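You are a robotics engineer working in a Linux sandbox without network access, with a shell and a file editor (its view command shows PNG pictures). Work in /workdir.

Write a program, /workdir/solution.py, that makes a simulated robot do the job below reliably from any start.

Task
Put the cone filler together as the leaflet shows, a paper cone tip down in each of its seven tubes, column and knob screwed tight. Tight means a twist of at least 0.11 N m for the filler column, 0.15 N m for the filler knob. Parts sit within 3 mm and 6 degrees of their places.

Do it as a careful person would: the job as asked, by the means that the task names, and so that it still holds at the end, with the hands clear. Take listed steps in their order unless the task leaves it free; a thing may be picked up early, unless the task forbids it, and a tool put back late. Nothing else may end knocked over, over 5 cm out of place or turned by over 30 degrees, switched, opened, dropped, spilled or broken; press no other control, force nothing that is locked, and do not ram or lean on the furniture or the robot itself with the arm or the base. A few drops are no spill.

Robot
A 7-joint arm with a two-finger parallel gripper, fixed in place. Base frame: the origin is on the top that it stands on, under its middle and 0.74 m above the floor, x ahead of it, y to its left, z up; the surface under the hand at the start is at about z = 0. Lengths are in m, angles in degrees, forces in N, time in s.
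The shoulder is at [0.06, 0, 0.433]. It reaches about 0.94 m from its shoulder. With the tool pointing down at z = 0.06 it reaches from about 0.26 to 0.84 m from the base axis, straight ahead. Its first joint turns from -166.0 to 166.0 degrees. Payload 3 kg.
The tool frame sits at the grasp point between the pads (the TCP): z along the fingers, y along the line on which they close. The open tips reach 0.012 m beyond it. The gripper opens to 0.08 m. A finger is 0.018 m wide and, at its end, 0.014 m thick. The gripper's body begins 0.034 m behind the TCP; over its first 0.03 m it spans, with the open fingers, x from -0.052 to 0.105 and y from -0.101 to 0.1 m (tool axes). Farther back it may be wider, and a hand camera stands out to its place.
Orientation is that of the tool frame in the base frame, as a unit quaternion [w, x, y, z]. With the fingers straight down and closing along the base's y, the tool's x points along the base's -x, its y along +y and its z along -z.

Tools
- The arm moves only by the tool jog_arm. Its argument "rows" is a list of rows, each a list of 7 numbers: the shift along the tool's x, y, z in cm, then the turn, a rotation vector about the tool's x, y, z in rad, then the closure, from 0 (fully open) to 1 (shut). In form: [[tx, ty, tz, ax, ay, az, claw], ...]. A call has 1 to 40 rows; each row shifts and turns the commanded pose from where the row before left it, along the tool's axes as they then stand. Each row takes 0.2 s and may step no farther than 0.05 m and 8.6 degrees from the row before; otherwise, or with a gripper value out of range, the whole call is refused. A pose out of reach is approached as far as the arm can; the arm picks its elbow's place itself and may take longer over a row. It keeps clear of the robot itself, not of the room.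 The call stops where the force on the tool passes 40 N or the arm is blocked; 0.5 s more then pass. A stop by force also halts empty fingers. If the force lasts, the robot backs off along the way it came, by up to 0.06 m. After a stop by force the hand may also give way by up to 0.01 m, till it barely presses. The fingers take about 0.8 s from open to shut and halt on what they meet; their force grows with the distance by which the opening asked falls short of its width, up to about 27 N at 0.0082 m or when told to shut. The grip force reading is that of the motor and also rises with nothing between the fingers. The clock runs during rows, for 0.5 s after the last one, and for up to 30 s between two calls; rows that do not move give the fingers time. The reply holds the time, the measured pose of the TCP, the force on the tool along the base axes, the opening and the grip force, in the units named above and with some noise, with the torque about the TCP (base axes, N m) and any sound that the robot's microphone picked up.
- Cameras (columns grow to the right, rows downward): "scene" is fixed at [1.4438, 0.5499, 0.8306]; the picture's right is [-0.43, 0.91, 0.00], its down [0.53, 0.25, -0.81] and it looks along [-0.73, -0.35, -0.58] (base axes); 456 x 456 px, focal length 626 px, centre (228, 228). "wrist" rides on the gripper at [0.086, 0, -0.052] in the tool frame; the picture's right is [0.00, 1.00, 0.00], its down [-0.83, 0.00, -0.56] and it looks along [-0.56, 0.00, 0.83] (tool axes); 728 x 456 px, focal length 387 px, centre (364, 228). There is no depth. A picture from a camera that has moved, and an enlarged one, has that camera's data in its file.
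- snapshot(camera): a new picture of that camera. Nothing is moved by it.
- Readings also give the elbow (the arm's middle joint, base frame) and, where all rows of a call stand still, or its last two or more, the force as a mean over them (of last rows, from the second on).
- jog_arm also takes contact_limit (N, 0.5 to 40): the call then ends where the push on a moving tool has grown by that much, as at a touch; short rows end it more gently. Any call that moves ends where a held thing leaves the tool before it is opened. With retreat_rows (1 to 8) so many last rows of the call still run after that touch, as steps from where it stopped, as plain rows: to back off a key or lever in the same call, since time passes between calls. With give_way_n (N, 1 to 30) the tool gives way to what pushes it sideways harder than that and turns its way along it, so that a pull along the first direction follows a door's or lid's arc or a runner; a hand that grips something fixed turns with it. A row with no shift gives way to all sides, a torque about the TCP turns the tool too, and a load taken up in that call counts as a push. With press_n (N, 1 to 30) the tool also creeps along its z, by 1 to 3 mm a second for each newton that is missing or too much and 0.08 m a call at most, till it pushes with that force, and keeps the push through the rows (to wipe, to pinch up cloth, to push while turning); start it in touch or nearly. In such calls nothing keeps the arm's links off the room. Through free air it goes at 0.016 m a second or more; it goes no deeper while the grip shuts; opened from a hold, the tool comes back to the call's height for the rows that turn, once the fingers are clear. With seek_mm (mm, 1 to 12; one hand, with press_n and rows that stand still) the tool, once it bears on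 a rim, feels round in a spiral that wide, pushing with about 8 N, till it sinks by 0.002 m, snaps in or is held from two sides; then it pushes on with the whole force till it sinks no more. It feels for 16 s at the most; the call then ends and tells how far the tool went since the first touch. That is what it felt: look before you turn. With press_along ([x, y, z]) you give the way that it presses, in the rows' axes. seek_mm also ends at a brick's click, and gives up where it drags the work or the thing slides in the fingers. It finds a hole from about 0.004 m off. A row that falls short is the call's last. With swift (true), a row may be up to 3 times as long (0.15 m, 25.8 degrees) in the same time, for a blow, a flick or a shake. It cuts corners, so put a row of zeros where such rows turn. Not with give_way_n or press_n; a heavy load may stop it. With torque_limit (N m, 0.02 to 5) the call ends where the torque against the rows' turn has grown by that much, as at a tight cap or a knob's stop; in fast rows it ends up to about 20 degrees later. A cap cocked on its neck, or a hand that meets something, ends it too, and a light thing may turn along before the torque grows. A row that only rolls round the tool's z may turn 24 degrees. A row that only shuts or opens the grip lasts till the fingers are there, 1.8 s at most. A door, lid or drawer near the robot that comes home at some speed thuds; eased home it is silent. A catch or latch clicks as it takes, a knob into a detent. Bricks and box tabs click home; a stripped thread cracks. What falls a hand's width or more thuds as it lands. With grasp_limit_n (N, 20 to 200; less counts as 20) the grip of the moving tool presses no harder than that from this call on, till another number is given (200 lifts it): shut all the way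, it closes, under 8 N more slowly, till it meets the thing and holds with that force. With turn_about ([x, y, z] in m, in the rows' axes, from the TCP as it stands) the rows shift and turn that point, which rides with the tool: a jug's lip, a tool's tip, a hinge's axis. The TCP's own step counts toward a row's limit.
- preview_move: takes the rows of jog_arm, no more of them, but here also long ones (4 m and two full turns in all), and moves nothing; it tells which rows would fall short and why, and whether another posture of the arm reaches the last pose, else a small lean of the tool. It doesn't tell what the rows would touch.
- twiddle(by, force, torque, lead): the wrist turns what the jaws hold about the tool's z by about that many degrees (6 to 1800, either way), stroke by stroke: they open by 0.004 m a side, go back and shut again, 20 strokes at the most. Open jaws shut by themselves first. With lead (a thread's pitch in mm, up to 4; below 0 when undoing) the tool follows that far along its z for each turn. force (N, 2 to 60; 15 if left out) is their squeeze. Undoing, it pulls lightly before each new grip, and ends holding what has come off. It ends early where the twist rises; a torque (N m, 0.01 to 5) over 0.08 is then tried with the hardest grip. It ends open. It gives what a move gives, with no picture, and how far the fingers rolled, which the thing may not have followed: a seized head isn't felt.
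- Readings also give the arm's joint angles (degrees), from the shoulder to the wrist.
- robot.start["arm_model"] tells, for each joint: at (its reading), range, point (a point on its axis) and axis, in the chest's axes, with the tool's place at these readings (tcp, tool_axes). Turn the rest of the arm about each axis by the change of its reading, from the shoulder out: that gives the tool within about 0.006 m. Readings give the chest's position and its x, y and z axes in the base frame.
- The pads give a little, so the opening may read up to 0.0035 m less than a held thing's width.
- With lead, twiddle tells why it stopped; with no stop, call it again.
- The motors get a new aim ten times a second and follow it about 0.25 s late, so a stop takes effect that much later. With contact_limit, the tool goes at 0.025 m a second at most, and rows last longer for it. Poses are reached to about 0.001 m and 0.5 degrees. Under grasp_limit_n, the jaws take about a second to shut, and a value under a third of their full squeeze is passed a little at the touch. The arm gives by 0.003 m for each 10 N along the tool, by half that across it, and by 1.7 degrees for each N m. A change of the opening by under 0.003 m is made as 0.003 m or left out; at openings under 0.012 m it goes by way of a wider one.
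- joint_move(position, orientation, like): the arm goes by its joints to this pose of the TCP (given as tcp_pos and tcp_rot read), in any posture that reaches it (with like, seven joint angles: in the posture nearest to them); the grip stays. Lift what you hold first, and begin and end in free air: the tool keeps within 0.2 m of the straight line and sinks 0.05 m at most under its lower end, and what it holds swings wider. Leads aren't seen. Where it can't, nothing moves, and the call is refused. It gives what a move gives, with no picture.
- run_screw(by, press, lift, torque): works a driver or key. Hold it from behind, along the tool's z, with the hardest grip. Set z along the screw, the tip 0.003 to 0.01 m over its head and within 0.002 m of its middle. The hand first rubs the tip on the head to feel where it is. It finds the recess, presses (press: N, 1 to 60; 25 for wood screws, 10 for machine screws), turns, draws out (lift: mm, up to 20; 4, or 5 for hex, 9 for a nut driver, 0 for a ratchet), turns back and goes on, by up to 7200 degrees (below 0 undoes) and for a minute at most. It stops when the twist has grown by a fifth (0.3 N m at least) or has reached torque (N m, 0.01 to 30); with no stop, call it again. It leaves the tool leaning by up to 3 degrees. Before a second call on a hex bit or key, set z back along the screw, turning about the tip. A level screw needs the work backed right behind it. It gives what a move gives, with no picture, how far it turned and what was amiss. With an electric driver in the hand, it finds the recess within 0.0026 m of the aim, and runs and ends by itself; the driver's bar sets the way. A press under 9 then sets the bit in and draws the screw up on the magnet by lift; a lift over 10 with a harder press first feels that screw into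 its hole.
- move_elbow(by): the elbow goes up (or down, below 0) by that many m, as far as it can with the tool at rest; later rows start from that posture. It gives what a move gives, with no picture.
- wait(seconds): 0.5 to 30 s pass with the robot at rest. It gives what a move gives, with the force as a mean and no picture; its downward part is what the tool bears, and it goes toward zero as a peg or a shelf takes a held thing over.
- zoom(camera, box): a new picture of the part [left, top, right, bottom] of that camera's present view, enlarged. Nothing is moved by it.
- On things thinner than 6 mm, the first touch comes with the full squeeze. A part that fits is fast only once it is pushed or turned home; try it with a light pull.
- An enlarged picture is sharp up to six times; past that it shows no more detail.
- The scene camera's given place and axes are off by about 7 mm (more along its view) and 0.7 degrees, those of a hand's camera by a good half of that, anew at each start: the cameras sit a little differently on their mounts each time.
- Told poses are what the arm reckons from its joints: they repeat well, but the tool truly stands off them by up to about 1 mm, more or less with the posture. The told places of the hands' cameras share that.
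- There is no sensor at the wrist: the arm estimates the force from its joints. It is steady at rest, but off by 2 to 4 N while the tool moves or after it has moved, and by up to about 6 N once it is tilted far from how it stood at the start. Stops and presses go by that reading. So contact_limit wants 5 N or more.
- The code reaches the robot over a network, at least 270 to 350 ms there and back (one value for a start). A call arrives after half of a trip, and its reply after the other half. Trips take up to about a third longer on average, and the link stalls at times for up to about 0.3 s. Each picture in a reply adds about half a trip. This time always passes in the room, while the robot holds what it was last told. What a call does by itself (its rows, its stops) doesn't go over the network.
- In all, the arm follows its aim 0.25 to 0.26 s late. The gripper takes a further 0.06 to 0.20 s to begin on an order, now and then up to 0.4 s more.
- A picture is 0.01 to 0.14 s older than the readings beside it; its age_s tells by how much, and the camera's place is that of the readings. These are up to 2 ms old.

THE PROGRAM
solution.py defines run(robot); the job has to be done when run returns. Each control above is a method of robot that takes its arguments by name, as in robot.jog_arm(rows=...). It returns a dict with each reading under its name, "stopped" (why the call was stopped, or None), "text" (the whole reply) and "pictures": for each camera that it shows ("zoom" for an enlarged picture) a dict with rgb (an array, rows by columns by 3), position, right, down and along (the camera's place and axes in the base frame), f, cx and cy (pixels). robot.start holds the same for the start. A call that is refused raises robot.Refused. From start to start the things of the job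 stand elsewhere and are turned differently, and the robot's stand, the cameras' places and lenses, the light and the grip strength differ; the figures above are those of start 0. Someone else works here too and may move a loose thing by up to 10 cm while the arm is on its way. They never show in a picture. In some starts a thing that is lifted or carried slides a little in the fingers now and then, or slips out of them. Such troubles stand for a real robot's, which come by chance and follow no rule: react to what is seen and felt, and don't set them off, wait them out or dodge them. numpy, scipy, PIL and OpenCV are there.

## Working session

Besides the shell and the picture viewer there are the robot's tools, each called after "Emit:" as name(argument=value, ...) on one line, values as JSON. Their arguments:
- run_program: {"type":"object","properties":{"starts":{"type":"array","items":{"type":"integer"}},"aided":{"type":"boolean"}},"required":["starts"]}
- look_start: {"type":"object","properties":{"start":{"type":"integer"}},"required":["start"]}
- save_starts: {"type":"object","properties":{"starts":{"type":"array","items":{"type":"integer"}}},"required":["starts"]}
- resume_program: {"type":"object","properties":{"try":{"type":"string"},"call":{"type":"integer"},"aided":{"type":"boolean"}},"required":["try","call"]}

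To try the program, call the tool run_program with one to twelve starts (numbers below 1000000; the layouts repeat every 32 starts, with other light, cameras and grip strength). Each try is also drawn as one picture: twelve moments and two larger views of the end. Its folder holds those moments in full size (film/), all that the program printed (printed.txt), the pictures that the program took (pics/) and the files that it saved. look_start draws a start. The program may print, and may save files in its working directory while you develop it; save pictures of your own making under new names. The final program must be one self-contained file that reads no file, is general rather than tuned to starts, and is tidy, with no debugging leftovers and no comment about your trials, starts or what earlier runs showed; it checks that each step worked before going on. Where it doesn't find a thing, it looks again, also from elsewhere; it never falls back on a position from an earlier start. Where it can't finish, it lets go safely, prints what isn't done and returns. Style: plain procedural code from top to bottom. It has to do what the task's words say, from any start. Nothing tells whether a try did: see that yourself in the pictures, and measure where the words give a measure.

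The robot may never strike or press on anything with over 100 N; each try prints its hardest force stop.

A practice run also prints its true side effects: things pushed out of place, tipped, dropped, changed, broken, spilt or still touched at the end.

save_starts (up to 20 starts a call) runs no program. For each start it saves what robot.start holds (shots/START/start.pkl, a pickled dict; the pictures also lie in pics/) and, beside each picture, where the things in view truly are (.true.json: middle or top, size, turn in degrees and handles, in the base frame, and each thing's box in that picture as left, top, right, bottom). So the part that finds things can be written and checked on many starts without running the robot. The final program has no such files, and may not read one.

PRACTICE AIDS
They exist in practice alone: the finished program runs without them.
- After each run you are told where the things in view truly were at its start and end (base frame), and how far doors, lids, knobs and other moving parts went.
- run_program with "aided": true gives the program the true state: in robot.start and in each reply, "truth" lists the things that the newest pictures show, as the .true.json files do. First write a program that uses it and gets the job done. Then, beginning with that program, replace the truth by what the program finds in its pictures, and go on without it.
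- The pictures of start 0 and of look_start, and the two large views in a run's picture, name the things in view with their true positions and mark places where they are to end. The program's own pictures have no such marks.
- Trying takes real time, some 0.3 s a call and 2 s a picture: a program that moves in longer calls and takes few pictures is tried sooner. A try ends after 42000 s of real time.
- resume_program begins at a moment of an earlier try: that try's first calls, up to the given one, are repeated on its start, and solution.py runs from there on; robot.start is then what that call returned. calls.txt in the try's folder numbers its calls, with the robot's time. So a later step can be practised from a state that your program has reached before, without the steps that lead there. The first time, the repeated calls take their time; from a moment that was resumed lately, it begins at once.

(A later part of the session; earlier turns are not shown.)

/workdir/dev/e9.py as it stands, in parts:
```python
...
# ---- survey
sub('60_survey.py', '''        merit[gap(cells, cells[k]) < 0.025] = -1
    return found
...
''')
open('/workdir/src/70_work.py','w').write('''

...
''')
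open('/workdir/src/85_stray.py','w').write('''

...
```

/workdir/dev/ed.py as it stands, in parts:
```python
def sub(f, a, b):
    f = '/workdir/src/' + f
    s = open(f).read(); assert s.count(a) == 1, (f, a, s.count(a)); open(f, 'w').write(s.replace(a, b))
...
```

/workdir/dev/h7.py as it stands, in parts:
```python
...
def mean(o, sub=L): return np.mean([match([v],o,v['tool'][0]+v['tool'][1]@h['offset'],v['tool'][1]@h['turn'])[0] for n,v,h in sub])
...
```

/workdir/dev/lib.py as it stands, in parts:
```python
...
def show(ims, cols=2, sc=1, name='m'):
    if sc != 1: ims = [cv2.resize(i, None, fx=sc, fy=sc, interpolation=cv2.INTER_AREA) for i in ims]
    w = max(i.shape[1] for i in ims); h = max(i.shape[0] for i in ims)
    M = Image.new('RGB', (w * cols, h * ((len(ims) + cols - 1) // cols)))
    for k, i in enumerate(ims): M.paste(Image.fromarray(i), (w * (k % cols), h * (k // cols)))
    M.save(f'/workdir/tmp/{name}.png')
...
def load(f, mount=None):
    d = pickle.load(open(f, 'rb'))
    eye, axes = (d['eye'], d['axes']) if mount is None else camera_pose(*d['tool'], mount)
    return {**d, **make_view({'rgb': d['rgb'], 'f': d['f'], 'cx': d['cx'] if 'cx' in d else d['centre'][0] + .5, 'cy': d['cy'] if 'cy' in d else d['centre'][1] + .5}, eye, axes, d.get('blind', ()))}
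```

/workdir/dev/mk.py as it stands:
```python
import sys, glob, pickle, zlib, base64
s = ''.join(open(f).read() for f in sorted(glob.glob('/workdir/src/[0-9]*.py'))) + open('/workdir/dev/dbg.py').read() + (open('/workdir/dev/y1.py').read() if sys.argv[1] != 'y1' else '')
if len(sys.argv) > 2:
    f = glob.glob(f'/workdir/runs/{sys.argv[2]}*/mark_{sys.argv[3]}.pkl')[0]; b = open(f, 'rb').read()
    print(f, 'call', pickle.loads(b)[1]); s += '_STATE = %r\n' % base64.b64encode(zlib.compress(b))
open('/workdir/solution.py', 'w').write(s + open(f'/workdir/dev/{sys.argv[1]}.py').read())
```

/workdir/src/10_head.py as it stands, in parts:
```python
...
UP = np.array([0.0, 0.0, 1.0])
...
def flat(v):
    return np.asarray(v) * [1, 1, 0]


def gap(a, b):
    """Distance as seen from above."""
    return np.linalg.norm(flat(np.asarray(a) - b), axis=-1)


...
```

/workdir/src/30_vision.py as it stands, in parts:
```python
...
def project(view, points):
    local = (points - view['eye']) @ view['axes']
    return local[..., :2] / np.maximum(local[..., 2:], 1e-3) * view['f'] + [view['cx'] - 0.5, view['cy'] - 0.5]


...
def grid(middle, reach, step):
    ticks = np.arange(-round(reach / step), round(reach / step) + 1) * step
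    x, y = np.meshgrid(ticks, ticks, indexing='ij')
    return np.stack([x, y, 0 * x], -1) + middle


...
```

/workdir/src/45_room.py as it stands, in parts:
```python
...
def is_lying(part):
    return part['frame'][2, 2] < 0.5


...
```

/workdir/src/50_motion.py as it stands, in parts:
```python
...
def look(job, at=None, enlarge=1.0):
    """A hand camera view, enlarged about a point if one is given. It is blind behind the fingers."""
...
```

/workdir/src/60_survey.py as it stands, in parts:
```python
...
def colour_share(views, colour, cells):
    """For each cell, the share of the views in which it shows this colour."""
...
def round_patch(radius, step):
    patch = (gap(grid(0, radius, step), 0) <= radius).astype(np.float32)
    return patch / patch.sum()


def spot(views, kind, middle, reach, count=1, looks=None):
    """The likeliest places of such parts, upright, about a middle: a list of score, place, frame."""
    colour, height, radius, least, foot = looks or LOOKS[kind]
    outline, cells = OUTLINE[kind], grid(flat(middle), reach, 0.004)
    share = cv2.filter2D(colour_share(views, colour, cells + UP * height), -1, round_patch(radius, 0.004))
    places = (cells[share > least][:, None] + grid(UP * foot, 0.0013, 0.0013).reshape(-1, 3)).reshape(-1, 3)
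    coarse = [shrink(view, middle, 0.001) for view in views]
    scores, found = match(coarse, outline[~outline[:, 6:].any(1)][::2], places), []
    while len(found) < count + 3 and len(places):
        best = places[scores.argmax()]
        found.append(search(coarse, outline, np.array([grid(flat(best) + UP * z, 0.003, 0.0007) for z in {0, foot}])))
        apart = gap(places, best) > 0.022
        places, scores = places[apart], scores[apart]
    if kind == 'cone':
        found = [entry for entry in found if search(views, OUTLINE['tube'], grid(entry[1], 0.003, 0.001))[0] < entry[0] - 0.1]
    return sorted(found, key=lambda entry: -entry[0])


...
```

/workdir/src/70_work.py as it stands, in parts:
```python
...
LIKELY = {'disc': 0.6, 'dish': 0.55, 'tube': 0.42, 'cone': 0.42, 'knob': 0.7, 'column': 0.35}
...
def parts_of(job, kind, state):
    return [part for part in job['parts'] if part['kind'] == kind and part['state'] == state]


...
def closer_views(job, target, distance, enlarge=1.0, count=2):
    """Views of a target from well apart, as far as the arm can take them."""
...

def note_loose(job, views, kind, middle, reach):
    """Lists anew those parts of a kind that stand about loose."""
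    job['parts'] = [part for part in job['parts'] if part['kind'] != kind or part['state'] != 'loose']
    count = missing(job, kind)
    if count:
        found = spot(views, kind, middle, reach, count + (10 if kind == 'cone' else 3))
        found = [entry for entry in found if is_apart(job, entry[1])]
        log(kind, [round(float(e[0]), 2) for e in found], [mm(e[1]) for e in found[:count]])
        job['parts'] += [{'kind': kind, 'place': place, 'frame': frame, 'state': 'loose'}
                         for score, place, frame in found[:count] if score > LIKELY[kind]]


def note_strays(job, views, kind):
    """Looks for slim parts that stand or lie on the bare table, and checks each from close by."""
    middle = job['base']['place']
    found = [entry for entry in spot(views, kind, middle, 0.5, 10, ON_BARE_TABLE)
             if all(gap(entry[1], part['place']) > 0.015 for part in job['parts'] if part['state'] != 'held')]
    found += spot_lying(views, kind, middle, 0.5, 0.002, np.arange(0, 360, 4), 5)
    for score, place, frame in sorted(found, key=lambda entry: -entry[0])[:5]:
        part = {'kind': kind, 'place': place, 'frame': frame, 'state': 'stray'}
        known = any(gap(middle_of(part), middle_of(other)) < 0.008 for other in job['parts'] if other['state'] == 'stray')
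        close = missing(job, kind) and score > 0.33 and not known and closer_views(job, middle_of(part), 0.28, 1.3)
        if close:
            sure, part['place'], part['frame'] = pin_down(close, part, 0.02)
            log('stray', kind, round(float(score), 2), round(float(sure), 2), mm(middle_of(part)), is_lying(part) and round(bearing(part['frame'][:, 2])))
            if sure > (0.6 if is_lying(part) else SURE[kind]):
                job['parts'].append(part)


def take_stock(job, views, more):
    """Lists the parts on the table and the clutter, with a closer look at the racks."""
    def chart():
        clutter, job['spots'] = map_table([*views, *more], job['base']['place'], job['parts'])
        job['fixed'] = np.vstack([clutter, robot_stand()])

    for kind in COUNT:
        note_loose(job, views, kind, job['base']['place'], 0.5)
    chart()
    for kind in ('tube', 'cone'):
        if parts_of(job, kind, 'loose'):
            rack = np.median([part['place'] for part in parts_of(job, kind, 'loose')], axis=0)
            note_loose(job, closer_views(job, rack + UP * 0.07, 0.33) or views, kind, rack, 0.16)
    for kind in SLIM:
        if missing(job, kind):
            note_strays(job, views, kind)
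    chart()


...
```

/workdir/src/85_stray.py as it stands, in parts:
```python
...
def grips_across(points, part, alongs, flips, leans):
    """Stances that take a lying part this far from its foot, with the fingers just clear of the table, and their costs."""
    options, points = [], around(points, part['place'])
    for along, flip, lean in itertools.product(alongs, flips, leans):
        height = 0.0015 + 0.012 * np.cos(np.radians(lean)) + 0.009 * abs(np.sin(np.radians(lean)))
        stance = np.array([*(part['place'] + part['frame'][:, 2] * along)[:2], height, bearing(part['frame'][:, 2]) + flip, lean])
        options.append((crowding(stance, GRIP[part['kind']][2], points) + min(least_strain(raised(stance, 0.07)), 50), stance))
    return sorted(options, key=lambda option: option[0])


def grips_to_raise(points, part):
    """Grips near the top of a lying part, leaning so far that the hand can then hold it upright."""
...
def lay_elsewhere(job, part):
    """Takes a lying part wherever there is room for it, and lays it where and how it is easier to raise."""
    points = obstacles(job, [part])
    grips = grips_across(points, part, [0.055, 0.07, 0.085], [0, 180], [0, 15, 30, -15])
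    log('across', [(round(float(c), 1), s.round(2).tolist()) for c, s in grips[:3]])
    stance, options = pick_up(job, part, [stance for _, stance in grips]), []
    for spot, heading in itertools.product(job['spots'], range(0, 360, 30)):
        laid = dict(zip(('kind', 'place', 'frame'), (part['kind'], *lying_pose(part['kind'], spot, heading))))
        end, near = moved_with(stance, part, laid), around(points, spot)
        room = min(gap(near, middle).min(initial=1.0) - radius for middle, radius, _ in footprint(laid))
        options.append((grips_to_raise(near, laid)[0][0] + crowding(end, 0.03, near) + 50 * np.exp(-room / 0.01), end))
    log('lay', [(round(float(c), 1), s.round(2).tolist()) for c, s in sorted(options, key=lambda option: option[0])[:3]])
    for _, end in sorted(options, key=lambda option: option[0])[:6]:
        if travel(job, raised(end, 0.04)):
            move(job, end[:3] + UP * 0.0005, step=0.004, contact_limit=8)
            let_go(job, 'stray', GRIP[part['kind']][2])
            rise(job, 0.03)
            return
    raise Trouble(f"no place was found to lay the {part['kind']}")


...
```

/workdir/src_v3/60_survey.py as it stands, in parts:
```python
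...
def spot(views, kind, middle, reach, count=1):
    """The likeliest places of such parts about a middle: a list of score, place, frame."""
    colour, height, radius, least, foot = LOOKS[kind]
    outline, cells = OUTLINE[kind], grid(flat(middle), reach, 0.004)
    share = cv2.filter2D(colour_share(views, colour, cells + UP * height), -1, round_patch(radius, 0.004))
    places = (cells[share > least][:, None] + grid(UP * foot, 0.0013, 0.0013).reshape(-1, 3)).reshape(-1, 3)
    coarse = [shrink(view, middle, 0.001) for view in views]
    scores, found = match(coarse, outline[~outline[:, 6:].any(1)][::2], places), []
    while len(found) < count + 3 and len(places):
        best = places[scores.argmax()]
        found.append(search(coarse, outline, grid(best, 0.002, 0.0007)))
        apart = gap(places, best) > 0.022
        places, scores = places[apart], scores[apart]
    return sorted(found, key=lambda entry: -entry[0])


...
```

```bash
cd /workdir; grep -hE "^(tube|cone) \[" runs/03[034]*/log.txt | sed 's/\] \[\[.*//' | awk '{print NR%4, $0}' | grep -E "^(3|0) " | head -40; grep -hE "^(column|knob|disc|dish) \[" runs/03[034]*/log.txt | cut -c1-22 | sort | uniq | awk '{printf "%s %s %s; ", $1,$2,$3}'
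```

```text
3 tube [0.82, 0.82, 0.82, 0.8, 0.79, 0.78, 0.71, 0.27, 0.22, 0.21, 0.16, 0.16, 0.15
0 cone [0.81, 0.78, 0.76, 0.76, 0.75, 0.73, 0.69, 0.33, 0.21
3 tube [0.8, 0.78, 0.78, 0.77, 0.75, 0.74, 0.72, 0.29, 0.24, 0.21
0 cone [0.79, 0.77, 0.77, 0.77, 0.72, 0.71, 0.7, 0.31, 0.3, 0.24, 0.2
3 tube [0.87, 0.86, 0.84, 0.84, 0.83, 0.82, 0.82
0 cone [0.82, 0.81, 0.8, 0.79, 0.79, 0.75, 0.74, 0.22, 0.21, 0.17, 0.16
3 tube [0.8, 0.79, 0.77, 0.76, 0.75, 0.75, 0.69, 0.26, 0.24
0 cone [0.82, 0.82, 0.75, 0.75, 0.72, 0.72, 0.69, 0.24, 0.21, 0.21, 0.17
3 tube [0.82, 0.81, 0.81, 0.81, 0.79, 0.78, 0.71, 0.27, 0.23, 0.22, 0.2, 0.15, 0.14
0 cone [0.83, 0.78, 0.78, 0.73, 0.72, 0.7, 0.66, 0.2
3 tube [0.67, 0.65, 0.65, 0.6, 0.58, 0.58, 0.54
0 cone [0.71, 0.68, 0.67, 0.66, 0.45, 0.44, 0.42, 0.42, 0.38, 0.38, 0.37, 0.35, 0.34
3 tube [0.71, 0.69, 0.66, 0.62, 0.6, 0.42, 0.35, 0.33
0 cone [0.78, 0.75, 0.74, 0.73, 0.69, 0.46, 0.45, 0.45, 0.35, 0.33
3 tube [0.7, 0.69, 0.69, 0.69, 0.69, 0.64, 0.54
0 cone [0.66, 0.62, 0.62, 0.61, 0.59, 0.5, 0.48, 0.4, 0.39, 0.34, 0.33
3 cone [0.65, 0.57, 0.51, 0.5, 0.4, 0.39, 0.35, 0.32, 0.31
0 cone [0.8, 0.79, 0.77, 0.71, 0.28, 0.23, 0.21, 0.19, 0.18, 0.18, 0.12
3 tube [0.82, 0.82, 0.82, 0.81, 0.79, 0.79, 0.73, 0.25, 0.2, 0.17, 0.15, 0.15, 0.15
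0 cone [0.81, 0.77, 0.77, 0.76, 0.75, 0.7, 0.69, 0.23, 0.2
3 tube [0.79, 0.77, 0.77, 0.77, 0.74, 0.73, 0.72, 0.26, 0.22, 0.19, 0.18
0 cone [0.8, 0.79, 0.77, 0.77, 0.76, 0.76, 0.75, 0.28, 0.23, 0.23, 0.21
3 tube [0.8, 0.78, 0.76, 0.75, 0.75, 0.74, 0.73, 0.24, 0.22, 0.2, 0.2, 0.2, 0.18
0 cone [0.83, 0.79, 0.79, 0.75, 0.68, 0.67, 0.65, 0.31, 0.24, 0.21, 0.21, 0.2, 0.19, 0.17
3 cone [0.76, 0.72, 0.63, 0.45, 0.44, 0.41, 0.38, 0.36, 0.35, 0.32
0 cone [0.83, 0.8, 0.74, 0.72, 0.72, 0.28, 0.25, 0.22, 0.2
3 tube [0.84, 0.83, 0.82, 0.81, 0.79, 0.79, 0.7, 0.27, 0.26
0 cone [0.83, 0.82, 0.8, 0.78, 0.78, 0.76, 0.71, 0.23, 0.22, 0.19, 0.18, 0.11
3 tube [0.73, 0.72, 0.71, 0.71, 0.7, 0.7, 0.69, 0.19, 0.17
0 cone [0.82, 0.75, 0.74, 0.73, 0.73, 0.71, 0.64, 0.27, 0.27
3 tube [0.8, 0.77, 0.75, 0.71, 0.7, 0.4, 0.39, 0.32
0 cone [0.84, 0.81, 0.79, 0.75, 0.74, 0.72, 0.64, 0.24, 0.19
column [0.43] [[213.1,; column [0.44] [[211.9,; column [0.44] [[212.5,; column [0.47, 0.29,; column [0.47, 0.3]; column [0.48, 0.32,; column [0.48, 0.34]; column [0.49, 0.31]; column [0.5, 0.3]; column [0.54] [[494.5,; column [0.55] [[493.8,; disc [0.92, 0.19,; disc [0.92, 0.23,; disc [0.92, 0.26,; disc [0.93, 0.25,; disc [0.95, 0.23,; disc [0.96, 0.22,; disc [0.96, 0.23,; disc [0.96, 0.23,; disc [0.96, 0.25,; disc [0.96, 0.26,; disc [0.97, 0.22,; dish [0.68, 0.2,; dish [0.68, 0.28,; dish [0.73, 0.19,; dish [0.74, 0.18,; dish [0.74, 0.19,; dish [0.8, 0.29,; dish [0.81, 0.19,; dish [0.81, 0.19,; dish [0.82, 0.21,; dish [0.83, 0.23,; dish [0.83, 0.28,; dish [0.84, 0.21,; dish [0.85, 0.21,; dish [0.85, 0.26,; dish [0.85, 0.26,; dish [0.85, 0.27,; dish [0.86, 0.22,; knob [0.87, 0.33]; knob [0.87, 0.4,; knob [0.87, 0.41]; knob [0.87, 0.42]; knob [0.87] [[135.1,; knob [0.88, 0.34,; knob [0.88, 0.4,; knob [0.88, 0.41]; knob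 [0.88, 0.45]; knob [0.89, 0.39,; knob [0.89, 0.41,; knob [0.89, 0.43,; knob [0.89] [[705.8,; knob [0.9, 0.44,; knob [0.9, 0.44]; knob [0.9, 0.45]; knob [0.9] [[403.6,; knob [0.9] [[705.8,; 
```

```bash
cd /workdir/dev; cat > e10.py <<'E'
from ed import *
sub('60_survey.py', "np.array([grid(flat(best) + UP * z, 0.003, 0.0007) for z in {0, foot}])", "grid(best, 0.002, 0.0007)")
sub('60_survey.py', """    places = (cells[share > least]""", """    if foot:
        share *= cv2.filter2D(colour_share(views, 'table', cells), -1, round_patch(0.016, 0.004)) < 0.35
    places = (cells[share > least]""")
sub('70_work.py', "def note_loose(job, views, kind, middle, reach):", "def note_loose(job, views, kind, middle, reach, least):")
sub('70_work.py', "if score > LIKELY[kind]]", "if score > least]")
sub('70_work.py', "job['base']['place'], 0.5)\n    chart()", "job['base']['place'], 0.5, LIKELY[kind])\n    chart()")
sub('70_work.py', """        if parts_of(job, kind, 'loose'):
            rack = np.median([part['place'] for part in parts_of(job, kind, 'loose')], axis=0)
            note_loose(job, closer_views(job, rack + UP * 0.07, 0.33) or views, kind, rack, 0.16)
""", """        places = np.array([part['place'] for part in parts_of(job, kind, 'loose')])
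        if len(places):
            rack = places[gap(places, places[0]) < 0.14].mean(0)
            close = closer_views(job, rack + UP * 0.07, 0.33)
            if close:
                note_loose(job, close, kind, rack, 0.16, LIKELY[kind] + 0.1)
""")
sub('70_work.py', "< 0.008 for other", "< 0.008 + 0.02 * is_lying(part) for other")
sub('85_stray.py', "    return sorted(options, key=lambda option: option[0])\n\n\ndef grips_to_raise", "    return sorted(options, key=lambda option: option[0])\n\n\ndef grips_to_raise")
sub('85_stray.py', "[stance for _, stance in grips]), []", "[stance for cost, stance in grips if cost < 200]), []")
E
python3 e10.py; cat > s2.py <<'E'
from lib import *
for run in ('034_start0','034_start2','034_start3','034_start4'):
  fs=sorted(glob.glob(f'/workdir/runs/{run}*/*look.pkl')); mount=load(fs[-1])['mount']; views=[load(fs[i],mount) for i in range(4)]
  mid=[p for p in load(fs[-1])['parts'] if p['kind']=='base'][0]['place']
  for kind,n in (('tube',7),('cone',7),('column',1)):
    print(run,kind,[round(float(e[0]),2) for e in spot(views,kind,mid,0.5,n+(10 if kind=='cone' else 3))][:n+2], end=' ')
    if n>1: print([round(float(e[0]),2) for e in spot([load(fs[i]) for i in ((12,13) if kind=='tube' else (14,15))],kind,mid,0.5,n+10)][:n+2],end='')
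    print()
E
python3 s2.py; cd ..; python3 dev/mk.py y1
```

```text
034_start0 tube [0.7, 0.69, 0.67, 0.64, 0.59, 0.52, 0.41, 0.39, 0.38] [0.82, 0.82, 0.81, 0.81, 0.79, 0.78, 0.72, 0.6, 0.3]
034_start0 cone [0.69, 0.66, 0.64, 0.63, 0.61, 0.53, 0.46, 0.36, 0.35] [0.82, 0.78, 0.77, 0.76, 0.76, 0.71, 0.71, 0.31, 0.26]
034_start0 column [0.5, 0.33, 0.31] 
034_start2 tube [0.67, 0.67, 0.66, 0.62, 0.62, 0.61, 0.6, 0.46, 0.43] [0.78, 0.77, 0.77, 0.77, 0.74, 0.73, 0.73, 0.62, 0.56]
034_start2 cone [0.69, 0.67, 0.67, 0.64, 0.5, 0.44, 0.41, 0.37, 0.37] [0.8, 0.79, 0.76, 0.76, 0.75, 0.75, 0.74, 0.44, 0.19]
034_start2 column [0.48, 0.34, 0.33] 
034_start3 tube [0.74, 0.72, 0.71, 0.65, 0.62, 0.43, 0.42, 0.38, 0.38] [0.84, 0.82, 0.82, 0.82, 0.8, 0.78, 0.71, 0.48, 0.43]
034_start3 cone [0.77, 0.76, 0.71, 0.69, 0.68, 0.46, 0.45, 0.43, 0.39] [0.84, 0.82, 0.8, 0.78, 0.77, 0.76, 0.71, 0.33, 0.18]
034_start3 column [0.54, 0.36, 0.34] 
034_start4 tube [0.7, 0.69, 0.68, 0.66, 0.66, 0.62, 0.54, 0.4, 0.4] [0.72, 0.72, 0.71, 0.71, 0.7, 0.7, 0.69, 0.61, 0.36]
034_start4 cone [0.65, 0.65, 0.63, 0.63, 0.61, 0.55, 0.55, 0.42, 0.39] [0.79, 0.75, 0.74, 0.73, 0.73, 0.71, 0.66, 0.41, 0.32]
034_start4 column [0.43, 0.31, 0.3] 
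```

Emit:
run_program(starts=[2,3,5,6,7,8], aided=true)

```text
start 2: the program ran to its end; ended at 1139 s after 503 calls; force stops 0; side effects: none; picture: runs/038_start2/film.png
truly, at the start (base frame, m): filler base middle [0.267, -0.371, 0.017], turned -137.0 degrees; guide disc middle [0.455, -0.541, 0.011], turned -10.0 degrees; cone tube middle [0.581, -0.422, 0.059], turned 127.0 degrees; paper cone middle [0.328, -0.144, 0.061], turned 121.0 degrees; cone tube middle [0.556, -0.388, 0.059], turned 127.0 degrees; paper cone middle [0.306, -0.108, 0.061], turned 121.0 degrees; cone tube middle [0.531, -0.355, 0.059], turned 127.0 degrees; paper cone middle [0.284, -0.072, 0.061], turned 121.0 degrees; cone tube middle [0.505, -0.321, 0.059], turned 127.0 degrees; paper cone middle [0.262, -0.036, 0.061], turned 121.0 degrees; cone tube middle [0.529, -0.435, 0.059], turned 127.0 degrees; paper cone middle [0.274, -0.152, 0.061], turned 121.0 degrees; cone tube middle [0.503, -0.402, 0.059], turned 127.0 degrees; paper cone middle [0.252, -0.116, 0.061], turned 121.0 degrees; cone tube middle [0.478, -0.368, 0.059], turned 127.0 degrees; paper cone middle [0.231, -0.08, 0.061], turned 121.0 degrees
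truly, at the end (base frame, m): filler base middle [0.266, -0.371, 0.017], turned -137.0 degrees; guide disc middle [0.266, -0.371, 0.073], turned 15.0 degrees; cone tube middle [0.295, -0.403, 0.063], turned 83.0 degrees; paper cone middle [0.292, -0.337, 0.069], turned 149.0 degrees; cone tube middle [0.229, -0.391, 0.063], turned -93.0 degrees; paper cone middle [0.255, -0.329, 0.069], turned -65.0 degrees; cone tube middle [0.255, -0.33, 0.063], turned 165.0 degrees; paper cone middle [0.229, -0.39, 0.069], turned 48.0 degrees; cone tube middle [0.31, -0.368, 0.063], turned 30.0 degrees; paper cone middle [0.295, -0.402, 0.069], turned 89.0 degrees; cone tube middle [0.259, -0.413, 0.063], turned -159.0 degrees; paper cone middle [0.227, -0.353, 0.069], turned 26.0 degrees; cone tube middle [0.227, -0.354, 0.063], turned -3.0 degrees; paper cone middle [0.258, -0.412, 0.069], turned 65.0 degrees; cone tube middle [0.291, -0.336, 0.063], turned -113.0 degrees; paper cone middle [0.231, -0.08, 0.061], turned 121.0 degrees
Setback: the tube slipped out of the fingers
The cone filler is put together.

start 3: the program ran to its end; ended at 1088 s after 495 calls; force stops 0; side effects: none; picture: runs/038_start3/film.png
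truly, at the start (base frame, m): filler base middle [0.451, -0.028, 0.017], turned 56.0 degrees; guide disc middle [0.235, 0.085, 0.011], turned -85.0 degrees; cone tube middle [0.177, -0.152, 0.059], turned 27.0 degrees; paper cone middle [0.661, -0.146, 0.061], turned 3.0 degrees; cone tube middle [0.215, -0.132, 0.059], turned 27.0 degrees; paper cone middle [0.703, -0.144, 0.061], turned 3.0 degrees; cone tube middle [0.252, -0.113, 0.059], turned 27.0 degrees; paper cone middle [0.745, -0.142, 0.061], turned 3.0 degrees; cone tube middle [0.289, -0.094, 0.059], turned 27.0 degrees; paper cone middle [0.787, -0.139, 0.061], turned 3.0 degrees; cone tube middle [0.173, -0.097, 0.059], turned 27.0 degrees; paper cone middle [0.679, -0.095, 0.061], turned 3.0 degrees; cone tube middle [0.21, -0.078, 0.059], turned 27.0 degrees; paper cone middle [0.721, -0.093, 0.061], turned 3.0 degrees; cone tube middle [0.248, -0.059, 0.059], turned 27.0 degrees; paper cone middle [0.763, -0.091, 0.061], turned 3.0 degrees
truly, at the end (base frame, m): filler base middle [0.451, -0.028, 0.017], turned 56.0 degrees; guide disc middle [0.451, -0.028, 0.073], turned -106.0 degrees; cone tube middle [0.431, -0.065, 0.063], turned -1.0 degrees; paper cone middle [0.487, -0.002, 0.069], turned -32.0 degrees; paper cone middle [0.419, 0.002, 0.069], turned 40.0 degrees; paper cone middle [0.431, -0.065, 0.069], turned -72.0 degrees; cone tube middle [0.486, -0.002, 0.063], turned 63.0 degrees; paper cone middle [0.493, -0.04, 0.069], turned -49.0 degrees; cone tube middle [0.492, -0.039, 0.063], turned 106.0 degrees; paper cone middle [0.453, 0.016, 0.069], turned -9.0 degrees; cone tube middle [0.468, -0.067, 0.063], turned 11.0 degrees; paper cone middle [0.408, -0.036, 0.069], turned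 63.0 degrees; cone tube middle [0.409, -0.035, 0.063], turned -94.0 degrees; paper cone middle [0.468, -0.067, 0.069], turned 33.0 degrees; filling dish middle [0.451, -0.027, 0.129], turned 89.0 degrees; filler knob middle [0.451, -0.028, 0.155], turned -113.0 degrees
The cone filler is put together.

start 5: the program ran to its end; ended at 1093 s after 491 calls; force stops 0; side effects: none; picture: runs/038_start5/film.png
truly, at the start (base frame, m): filler base middle [0.471, 0.069, 0.017], turned 179.0 degrees; guide disc middle [0.793, -0.047, 0.011], turned 83.0 degrees; cone tube middle [0.824, 0.188, 0.059], turned 167.0 degrees; paper cone middle [0.306, 0.196, 0.061], turned 171.0 degrees; cone tube middle [0.783, 0.197, 0.059], turned 167.0 degrees; paper cone middle [0.264, 0.203, 0.061], turned 171.0 degrees; cone tube middle [0.742, 0.207, 0.059], turned 167.0 degrees; paper cone middle [0.223, 0.209, 0.061], turned 171.0 degrees; cone tube middle [0.701, 0.216, 0.059], turned 167.0 degrees; paper cone middle [0.181, 0.216, 0.061], turned 171.0 degrees; cone tube middle [0.793, 0.144, 0.059], turned 167.0 degrees; paper cone middle [0.278, 0.15, 0.061], turned 171.0 degrees; cone tube middle [0.752, 0.153, 0.059], turned 167.0 degrees; paper cone middle [0.236, 0.157, 0.061], turned 171.0 degrees; cone tube middle [0.711, 0.162, 0.059], turned 167.0 degrees; paper cone middle [0.195, 0.163, 0.061], turned 171.0 degrees
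truly, at the end (base frame, m): filler base middle [0.471, 0.068, 0.017], turned 179.0 degrees; guide disc middle [0.471, 0.068, 0.073], turned 75.0 degrees; cone tube middle [0.503, 0.041, 0.063], turned 14.0 degrees; paper cone middle [0.513, 0.077, 0.069], turned 179.0 degrees; cone tube middle [0.469, 0.025, 0.063], turned -61.0 degrees; paper cone middle [0.489, 0.106, 0.069], turned 144.0 degrees; cone tube middle [0.429, 0.079, 0.063], turned 17.0 degrees; paper cone middle [0.453, 0.107, 0.069], turned -176.0 degrees; cone tube middle [0.49, 0.106, 0.063], turned -91.0 degrees; paper cone middle [0.436, 0.044, 0.069], turned 31.0 degrees; cone tube middle [0.437, 0.043, 0.063], turned 162.0 degrees; paper cone middle [0.43, 0.079, 0.069], turned -101.0 degrees; cone tube middle [0.453, 0.107, 0.063], turned 15.0 degrees; paper cone middle [0.468, 0.026, 0.069], turned 107.0 degrees; cone tube middle [0.513, 0.077, 0.063], turned -125.0 degrees; paper cone middle [0.503, 0.04, 0.069], turned 138.0 degrees
The cone filler is put together.

start 6: the program ran to its end; ended at 1323 s after 675 calls; force stops 0; side effects: none; picture: runs/038_start6/film.png
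truly, at the start (base frame, m): filler base middle [0.428, -0.12, 0.017], turned -94.0 degrees; cone tube middle [0.157, -0.231, 0.059], turned -32.0 degrees; paper cone middle [0.67, -0.23, 0.061], turned 2.0 degrees; cone tube middle [0.193, -0.253, 0.059], turned -32.0 degrees; paper cone middle [0.712, -0.229, 0.061], turned 2.0 degrees; cone tube middle [0.228, -0.275, 0.059], turned -32.0 degrees; paper cone middle [0.754, -0.228, 0.061], turned 2.0 degrees; cone tube middle [0.264, -0.297, 0.059], turned -32.0 degrees; paper cone middle [0.796, -0.226, 0.061], turned 2.0 degrees; cone tube middle [0.201, -0.199, 0.059], turned -32.0 degrees; paper cone middle [0.69, -0.179, 0.061], turned 2.0 degrees; cone tube middle [0.237, -0.221, 0.059], turned -32.0 degrees; paper cone middle [0.732, -0.178, 0.061], turned 2.0 degrees; cone tube middle [0.273, -0.243, 0.059], turned -32.0 degrees; paper cone middle [0.774, -0.177, 0.061], turned 2.0 degrees; filling dish middle [0.675, -0.041, 0.013], turned 63.0 degrees
truly, at the end (base frame, m): filler base middle [0.428, -0.12, 0.017], turned -94.0 degrees; guide disc middle [0.428, -0.12, 0.073], turned 111.0 degrees; cone tube middle [0.452, -0.157, 0.063], turned 39.0 degrees; paper cone middle [0.457, -0.089, 0.069], turned -32.0 degrees; cone tube middle [0.389, -0.136, 0.063], turned -76.0 degrees; paper cone middle [0.392, -0.098, 0.069], turned -25.0 degrees; cone tube middle [0.39, -0.099, 0.063], turned -150.0 degrees; paper cone middle [0.754, -0.228, 0.061], turned 2.0 degrees; cone tube middle [0.458, -0.089, 0.063], turned 70.0 degrees; paper cone middle [0.452, -0.156, 0.069], turned -5.0 degrees; cone tube middle [0.471, -0.124, 0.063], turned 90.0 degrees; paper cone middle [0.42, -0.078, 0.069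], turned -23.0 degrees; cone tube middle [0.416, -0.162, 0.063], turned -64.0 degrees; paper cone middle [0.388, -0.138, 0.069], turned 41.0 degrees; cone tube middle [0.421, -0.078, 0.063], turned 112.0 degrees; paper cone middle [0.415, -0.161, 0.069], turned -19.0 degrees
Setback: no cone was found
Setback: the hand met something on its way down to the cone
Setback: the knob slipped out of the fingers
Setback: no knob was found
Setback: no knob was found
Setback: no knob was found
Setback: no knob was found
Setback: no knob was found
Setback: no knob was found
Setback: the filler was not found
Setback: no knob was found
Setback: no knob was found
Not done: knob

start 7: the program ran to its end; ended at 1132 s after 512 calls; force stops 0; side effects: none; picture: runs/038_start7/film.png
truly, at the start (base frame, m): filler base middle [0.541, 0.013, 0.017], turned -2.0 degrees; guide disc middle [0.717, 0.003, 0.011], turned -16.0 degrees; cone tube middle [0.836, 0.177, 0.059], turned 172.0 degrees; paper cone middle [0.42, 0.263, 0.061], turned -149.0 degrees; cone tube middle [0.795, 0.183, 0.059], turned 172.0 degrees; paper cone middle [0.384, 0.241, 0.061], turned -149.0 degrees; cone tube middle [0.753, 0.189, 0.059], turned 172.0 degrees; paper cone middle [0.348, 0.22, 0.061], turned -149.0 degrees; cone tube middle [0.712, 0.194, 0.059], turned 172.0 degrees; paper cone middle [0.312, 0.198, 0.061], turned -149.0 degrees; cone tube middle [0.809, 0.13, 0.059], turned 172.0 degrees; paper cone middle [0.428, 0.209, 0.061], turned -149.0 degrees; cone tube middle [0.767, 0.136, 0.059], turned 172.0 degrees; paper cone middle [0.392, 0.187, 0.061], turned -149.0 degrees; cone tube middle [0.725, 0.142, 0.059], turned 172.0 degrees; paper cone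 middle [0.356, 0.166, 0.061], turned -149.0 degrees
truly, at the end (base frame, m): filler base middle [0.541, 0.013, 0.017], turned -2.0 degrees; guide disc middle [0.541, 0.013, 0.073], turned -55.0 degrees; cone tube middle [0.582, 0.001, 0.063], turned -106.0 degrees; paper cone middle [0.575, 0.037, 0.069], turned 158.0 degrees; cone tube middle [0.52, -0.024, 0.063], turned -51.0 degrees; paper cone middle [0.51, 0.042, 0.069], turned 178.0 degrees; cone tube middle [0.509, 0.042, 0.063], turned -163.0 degrees; paper cone middle [0.52, -0.024, 0.069], turned 104.0 degrees; cone tube middle [0.576, 0.038, 0.063], turned 50.0 degrees; paper cone middle [0.582, 0.001, 0.069], turned 98.0 degrees; cone tube middle [0.557, -0.026, 0.063], turned -117.0 degrees; paper cone middle [0.544, 0.057, 0.069], turned 166.0 degrees; cone tube middle [0.499, 0.006, 0.063], turned 26.0 degrees; paper cone middle [0.498, 0.006, 0.069], turned -118.0 degrees; cone tube middle [0.544, 0.056, 0.063], turned -75.0 degrees; paper cone middle [0.558, -0.027, 0.069], turned -133.0 degrees
Setback: the knob is not where it was
The cone filler is put together.

start 8: the program ran to its end; ended at 1154 s after 491 calls; force stops 0; side effects: none; picture: runs/038_start8/film.png
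truly, at the start (base frame, m): filler base middle [0.09, -0.528, 0.017], turned -69.0 degrees; guide disc middle [0.025, -0.762, 0.011], turned -12.0 degrees; cone tube middle [0.193, -0.829, 0.059], turned 78.0 degrees; paper cone middle [0.201, -0.327, 0.061], turned 99.0 degrees; cone tube middle [0.202, -0.788, 0.059], turned 78.0 degrees; paper cone middle [0.194, -0.285, 0.061], turned 99.0 degrees; cone tube middle [0.211, -0.747, 0.059], turned 78.0 degrees; paper cone middle [0.188, -0.244, 0.061], turned 99.0 degrees; cone tube middle [0.22, -0.706, 0.059], turned 78.0 degrees; paper cone middle [0.182, -0.202, 0.061], turned 99.0 degrees; cone tube middle [0.149, -0.798, 0.059], turned 78.0 degrees; paper cone middle [0.148, -0.314, 0.061], turned 99.0 degrees; cone tube middle [0.158, -0.757, 0.059], turned 78.0 degrees; paper cone middle [0.142, -0.272, 0.061], turned 99.0 degrees; cone tube middle [0.167, -0.716, 0.059], turned 78.0 degrees; paper cone middle [0.135, -0.231, 0.061], turned 99.0 degrees
truly, at the end (base frame, m): filler base middle [0.09, -0.528, 0.017], turned -69.0 degrees; guide disc middle [0.09, -0.528, 0.073], turned -72.0 degrees; cone tube middle [0.127, -0.551, 0.063], turned -105.0 degrees; paper cone middle [0.13, -0.514, 0.069], turned 59.0 degrees; cone tube middle [0.059, -0.558, 0.063], turned -65.0 degrees; paper cone middle [0.067, -0.492, 0.069], turned -19.0 degrees; cone tube middle [0.068, -0.491, 0.063], turned -175.0 degrees; paper cone middle [0.06, -0.558, 0.069], turned 50.0 degrees; paper cone middle [0.127, -0.55, 0.069], turned 68.0 degrees; cone tube middle [0.095, -0.571, 0.063], turned -115.0 degrees; paper cone middle [0.104, -0.487, 0.069], turned 131.0 degrees; cone tube middle [0.047, -0.523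, 0.063], turned -161.0 degrees; paper cone middle [0.048, -0.522, 0.069], turned 67.0 degrees; paper cone middle [0.094, -0.57, 0.069], turned 126.0 degrees; filling dish middle [0.09, -0.528, 0.129], turned -78.0 degrees; filler knob middle [0.09, -0.528, 0.155], turned -66.0 degrees
The cone filler is put together.
```

```bash
cd /workdir; for s in 2 6; do echo == $s; grep -E "^(review|filler [0-9]|TROUBLE|stray|STEP cone|SEATED cone|cone \[|knob \[|raise|across|lay|down)|LOST|heard" runs/038_start$s/log.txt | cut -c1-150 | awk '/^STEP|^SEATED|^review/{printf "%s; ", $0; next} {print}' | head -32 | cut -c1-1100; done
```

```text
== 2
cone [0.71, 0.69, 0.66, 0.65, 0.46, 0.44, 0.4, 0.39, 0.38, 0.36, 0.36, 0.34, 0.31] [[272.6, -151.7, 6.0], [326.6, -143.7, 6.0], [251.9, -115.0, 6.0], 
knob [0.88, 0.4] [[391.9, -172.3, 0.0]]
cone [0.79, 0.78, 0.77, 0.76, 0.74, 0.73, 0.6, 0.26, 0.24] [[327.5, -143.6, 6.0], [261.4, -36.3, 6.0], [274.1, -151.6, 6.0], [305.4, -108.3, 6.0], [23
  #133 LOST t339 [477.7, -368.1, 140.9] 0.0 stopped in row 4: the held thing left the tool; the commanded pose is now the measured one
TROUBLE the tube slipped out of the fingers
filler 0.57 [0.0, -0.0, 1.3] -0.5
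review tube 0 0.83 [0.0, -1.0, 1.0]; review tube 1 0.21 [2.5, -2.0, 2.0]; review tube 2 0.28 [-1.0, 0.5, -2.0]; review tube 3 0.2 [-0.5, -2.5, -2.0]; review tube 4 0.23 [-2.5, 1.5, -1.0]; review tube 5 0.07 [2.5, 2.5, 39.0]; review tube 6 0.05 [-1.5, 2.5, -2.0]; review cone 0 0.58 [-2.0, 0.0, -2.0]; cone [0.63, 0.62, 0.6, 0.57, 0.55, 0.54, 0.54, 0.44, 0.38, 0.37] [[260.4, -36.1, 6.0], [283.1, -71.5, 6.0], [305.1, -106.8, 6.0], [229.1, -80.1, 6.0],
knob [0.88, 0.4, 0.33] [[391.7, -172.1, 0.0]]
cone [0.84, 0.81, 0.76, 0.76, 0.73, 0.63, 0.61] [[273.6, -151.4, 6.0], [251.6, -115.4, 6.0], [327.6, -143.4, 6.0], [262.3, -36.1, 6.0], [305.6, -107.4
STEP cone 1; SEATED cone 0.88 [0.4, -0.9, -0.4] -4.9; STEP cone 2; SEATED cone 0.97 [1.0, 0.6, -0.5] -4.9; STEP cone 3; SEATED cone 0.97 [-0.3, 1.4, -0.5] -4.9; STEP cone 4; SEATED cone 0.96 [0.6, 1.0, -0.4] -4.9; STEP cone 5; SEATED cone 0.97 [-0.8, 0.8, -0.4] -4.9; STEP cone 6; SEATED cone 0.98 [-0.2, 0.8, -0.4] -4.9; filler 0.3 [-0.3, 0.3, 0.8] -0.1
review tube 0 0.83 [0.0, -1.5, 0.0]; review tube 1 0.83 [0.0, -0.5, 1.0]; review tube 2 0.8 [0.0, 0.5, -1.0]; review tube 3 0.85 [0.0, 0.0, 1.0]; review tube 4 0.78 [0.0, 0.0, -1.0]; review tube 5 0.8 [-0.5, 0.0, 0.0]; review tube 6 0.79 [-0.5, 0.0, 0.0]; review cone 0 0.55 [-2.0, 0.0, -2.0]; review cone 1 0.94 [0.5, -1.0, 0.0]; review cone 2 0.92 [0.5, 0.5, -1.0]; review cone 3 0.94 [0.0, 1.5, 1.0]; review cone 4 0.91 [0.5, 1.0, 0.0]; review cone 5 0.94 [-0.5, 1.0, 1.0]; review cone 6 0.93 [0.0, 1.5, 1.0]; 
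== 6
cone [0.64, 0.59, 0.57, 0.57, 0.46, 0.44, 0.41, 0.37, 0.37, 0.35, 0.35, 0.33] [[672.5, -229.8, 6.0], [691.1, -179.2, 6.0], [732.4, -177.8, 6.0], [714.
knob [0.9, 0.41] [[613.7, -264.5, 0.0]]
cone [0.83, 0.83, 0.83, 0.8, 0.79, 0.78, 0.51, 0.21, 0.11] [[775.3, -177.1, 6.0], [713.3, -228.4, 6.0], [798.0, -226.5, 6.0], [690.6, -179.8, 6.0], [7
stray cone 0.35 0.21 [413.3, 88.9, 54.5] False
stray cone 0.34 0.12 [863.8, 173.3, 54.5] False
STEP cone 0; SEATED cone 0.96 [-0.2, -0.3, -0.4] 4.3; STEP cone 1; SEATED cone 0.84 [1.4, -0.6, -0.2] 4.3; STEP cone 2; SEATED cone 0.89 [0.5, 1.1, -0.2] 4.3; STEP cone 3; SEATED cone 0.88 [0.3, -1.8, -0.2] 4.3; STEP cone 4; SEATED cone 0.89 [-0.6, 0.2, -0.4] 4.3; STEP cone 5; SEATED cone 0.96 [-1.0, -0.8, -0.1] 4.3; STEP cone 6; TROUBLE no cone was found
filler 0.3 [0.3, -0.6, 0.8] -0.3
review tube 0 0.79 [0.0, -1.0, 1.0]; review tube 1 0.77 [0.0, -0.5, 2.0]; review tube 2 0.82 [0.0, -0.5, 3.0]; review tube 3 0.8 [0.5, -0.5, 1.0]; review tube 4 0.82 [0.0, -0.5, 2.0]; review tube 5 0.8 [-0.5, -0.5, 2.0]; review tube 6 0.81 [-0.5, -0.5, 2.0]; review cone 0 0.94 [-1.0, -1.0, 2.0]; review cone 1 0.92 [1.0, -1.5, 3.0]; review cone 3 0.93 [0.5, -1.5, 1.0]; review cone 4 0.94 [0.0, 0.0, 1.0]; review cone 5 0.93 [-1.5, -0.5, 2.0]; review cone 6 0.7 [-2.5, 0.5, -2.0]; cone [0.56, 0.42, 0.35, 0.33, 0.32] [[757.3, -226.9, 6.0]]
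knob [0.82, 0.37] [[613.9, -264.9, 0.0]]
cone [0.77] [[754.6, -228.2, 6.0]]
STEP cone 1; TROUBLE the hand met something on its way down to the cone
filler 0.32 [0.1, -0.2, 0.5] 2.9
review tube 0 0.8 [1.5, -2.0, 0.0]; review tube 1 0.76 [1.5, 0.5, -2.0]; review tube 2 0.82 [0.5, 2.0, 1.0]; review tube 3 0.8 [0.0, 2.0, 2.0]; review tube 4 0.82 [-2.0, 0.5, 1.0]; review tube 5 0.79 [-2.0, -2.0, -1.0]; review tube 6 0.81 [-0.5, -2.5, 1.0]; review cone 0 0.91 [1.0, -1.5, 0.0]; review cone 1 0.92 [0.5, -0.5, 1.0]; review cone 2 0.92 [1.5, 2.5, -2.0]; review cone 3 0.95 [-0.5, 0.5, -1.0]; review cone 4 0.95 [-2.0, 0.5, -1.0]; review cone 5 0.94 [-2.5, -1.5, 0.0]; review cone 6 0.67 [-2.5, -1.5, -2.0]; review dish None 0.4 [0.5, 0.0, -1.0]; knob [0.74, 0.42, 0.38, 0.36, 0.33, 0.33] [[614.7, -263.7, 0.0]]
filler 0.32 [0.1, 0.0, 0.1] -3.1
review tube 0 0.79 [0.0, -0.5, 0.0]; review tube 1 0.75 [-1.0, 0.0, 0.0]; review tube 2 0.83 [-0.5, 0.0, 0.0]; review tube 3 0.8 [0.5, -0.5, 0.0]; review tube 4 0.82 [0.5, -0.5, -1.0]; review tube 5 0.79 [0.0, -0.5, -1.0]; review tube 6 0.81 [0.0, -0.5, 0.0]; review cone 0 0.95 [-0.5, 0.0, -1.0]; review cone 1 0.92 [-1.5, -0.5, -1.0]; review cone 2 0.9 [0.5, 1.0, -1.0]; review cone 3 0.94 [0.5, -1.5, -1.0]; review cone 4 0.95 [0.0, 0.0, -1.0]; review cone 5 0.95 [-0.5, -0.5, -1.0]; review cone 6 0.66 [-2.5, 1.0, -2.0];   TEXT joint_move heard: thud | stopped: the held thing left the tool; the commanded pose is now the measured one
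  #523 LOST t1056 [618.1, -268.9, 176.5] 0.0 the held thing left the tool; the commanded pose is now the measured one
TROUBLE the knob slipped out of the fingers
filler 0.4 [-0.1, -0.2, -0.5] 0.3
review knob None 0.3 [-2.5, 2.5, -2.0]; knob [0.57, 0.42, 0.4, 0.37, 0.37, 0.36, 0.34] [[603.5, -292.4, 0.0]]
TROUBLE no knob was found
filler 0.4 [0.1, -0.2, -0.5] 0.3
review knob None 0.28 [-2.5, 2.0, -2.0]; knob [0.6, 0.36, 0.33, 0.33, 0.32, 0.31, 0.27] [[604.2, -293.7, 0.0]]
TROUBLE no knob was found
filler 0.4 [0.2, -0.1, -0.4] 0.3
review knob None 0.29 [-2.5, 2.5, -2.0]; knob [0.53, 0.4, 0.39, 0.36, 0.33, 0.33, 0.31] [[610.8, -294.4, 0.0]]
TROUBLE no knob was found
filler 0.4 [0.1, -0.2, -0.5] 0.3
review knob None 0.29 [-2.5, 2.0, -2.0]; knob [0.54, 0.42, 0.4, 0.36, 0.35, 0.34, 0.34] [[609.5, -293.0, 0.0]]
TROUBLE no knob was found
filler 0.39 [-0.1, 0.0, -0.3] 0.3
review knob None 0.29 [-2.5, -1.5, -2.0]; knob [0.57, 0.38, 0.34, 0.33, 0.32, 0.31, 0.28] [[606.7, -293.1, 0.0]]
TROUBLE no knob was found
```

```bash
cd /workdir/dev; grep -nE "^  look|TROUBLE|^review knob" ../runs/038_start6/log.txt | tail -32 | awk '{printf "%s %s; ", $2,$3}'; python3 - <<'E'
from lib import *
fs=sorted(glob.glob('/workdir/runs/038_start6/*look.pkl'))
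ims=[cv2.resize(load(fs[i])['rgb'],None,fx=.62,fy=.62,interpolation=cv2.INTER_AREA) for i in (14,15)]
d=load(fs[-5]); print([t for t in d['truth'] if 'knob' in t['name']] if not isinstance(d['truth'],dict) else [t for t in d['truth']['things'] if 'knob' in t['name']])
ims+=[cv2.resize(load(fs[i])['rgb'],None,fx=.62,fy=.62,interpolation=cv2.INTER_AREA) for i in (-3,-2,-1)]
v=load(fs[-6]); u=project(v,np.array([0.607,-0.293,0.015])).astype(int)
c=[]
for i in (-7,-6,-5):
    v=load(fs[i]); u=project(v,np.array([0.607,-0.293,0.015])).astype(int); u=np.clip(u,[25,47],[700,400]); c.append(cv2.resize(v['rgb'][u[1]-47:u[1]+47,u[0]-25:u[0]+25],None,fx=3,fy=3,interpolation=cv2.INTER_CUBIC))
ims.append(np.hstack(c))
show(ims,3)
E
```

```text
look 159; look 160; look 161; look 162; knob None; no knob; look 163; look 164; look 165; look 166; look 167; look 168; look 169; the filler; look 170; look 171; look 172; look 173; look 174; look 175; look 176; knob None; no knob; look 177; look 178; look 179; look 180; look 181; look 182; look 183; knob None; no knob; []
```

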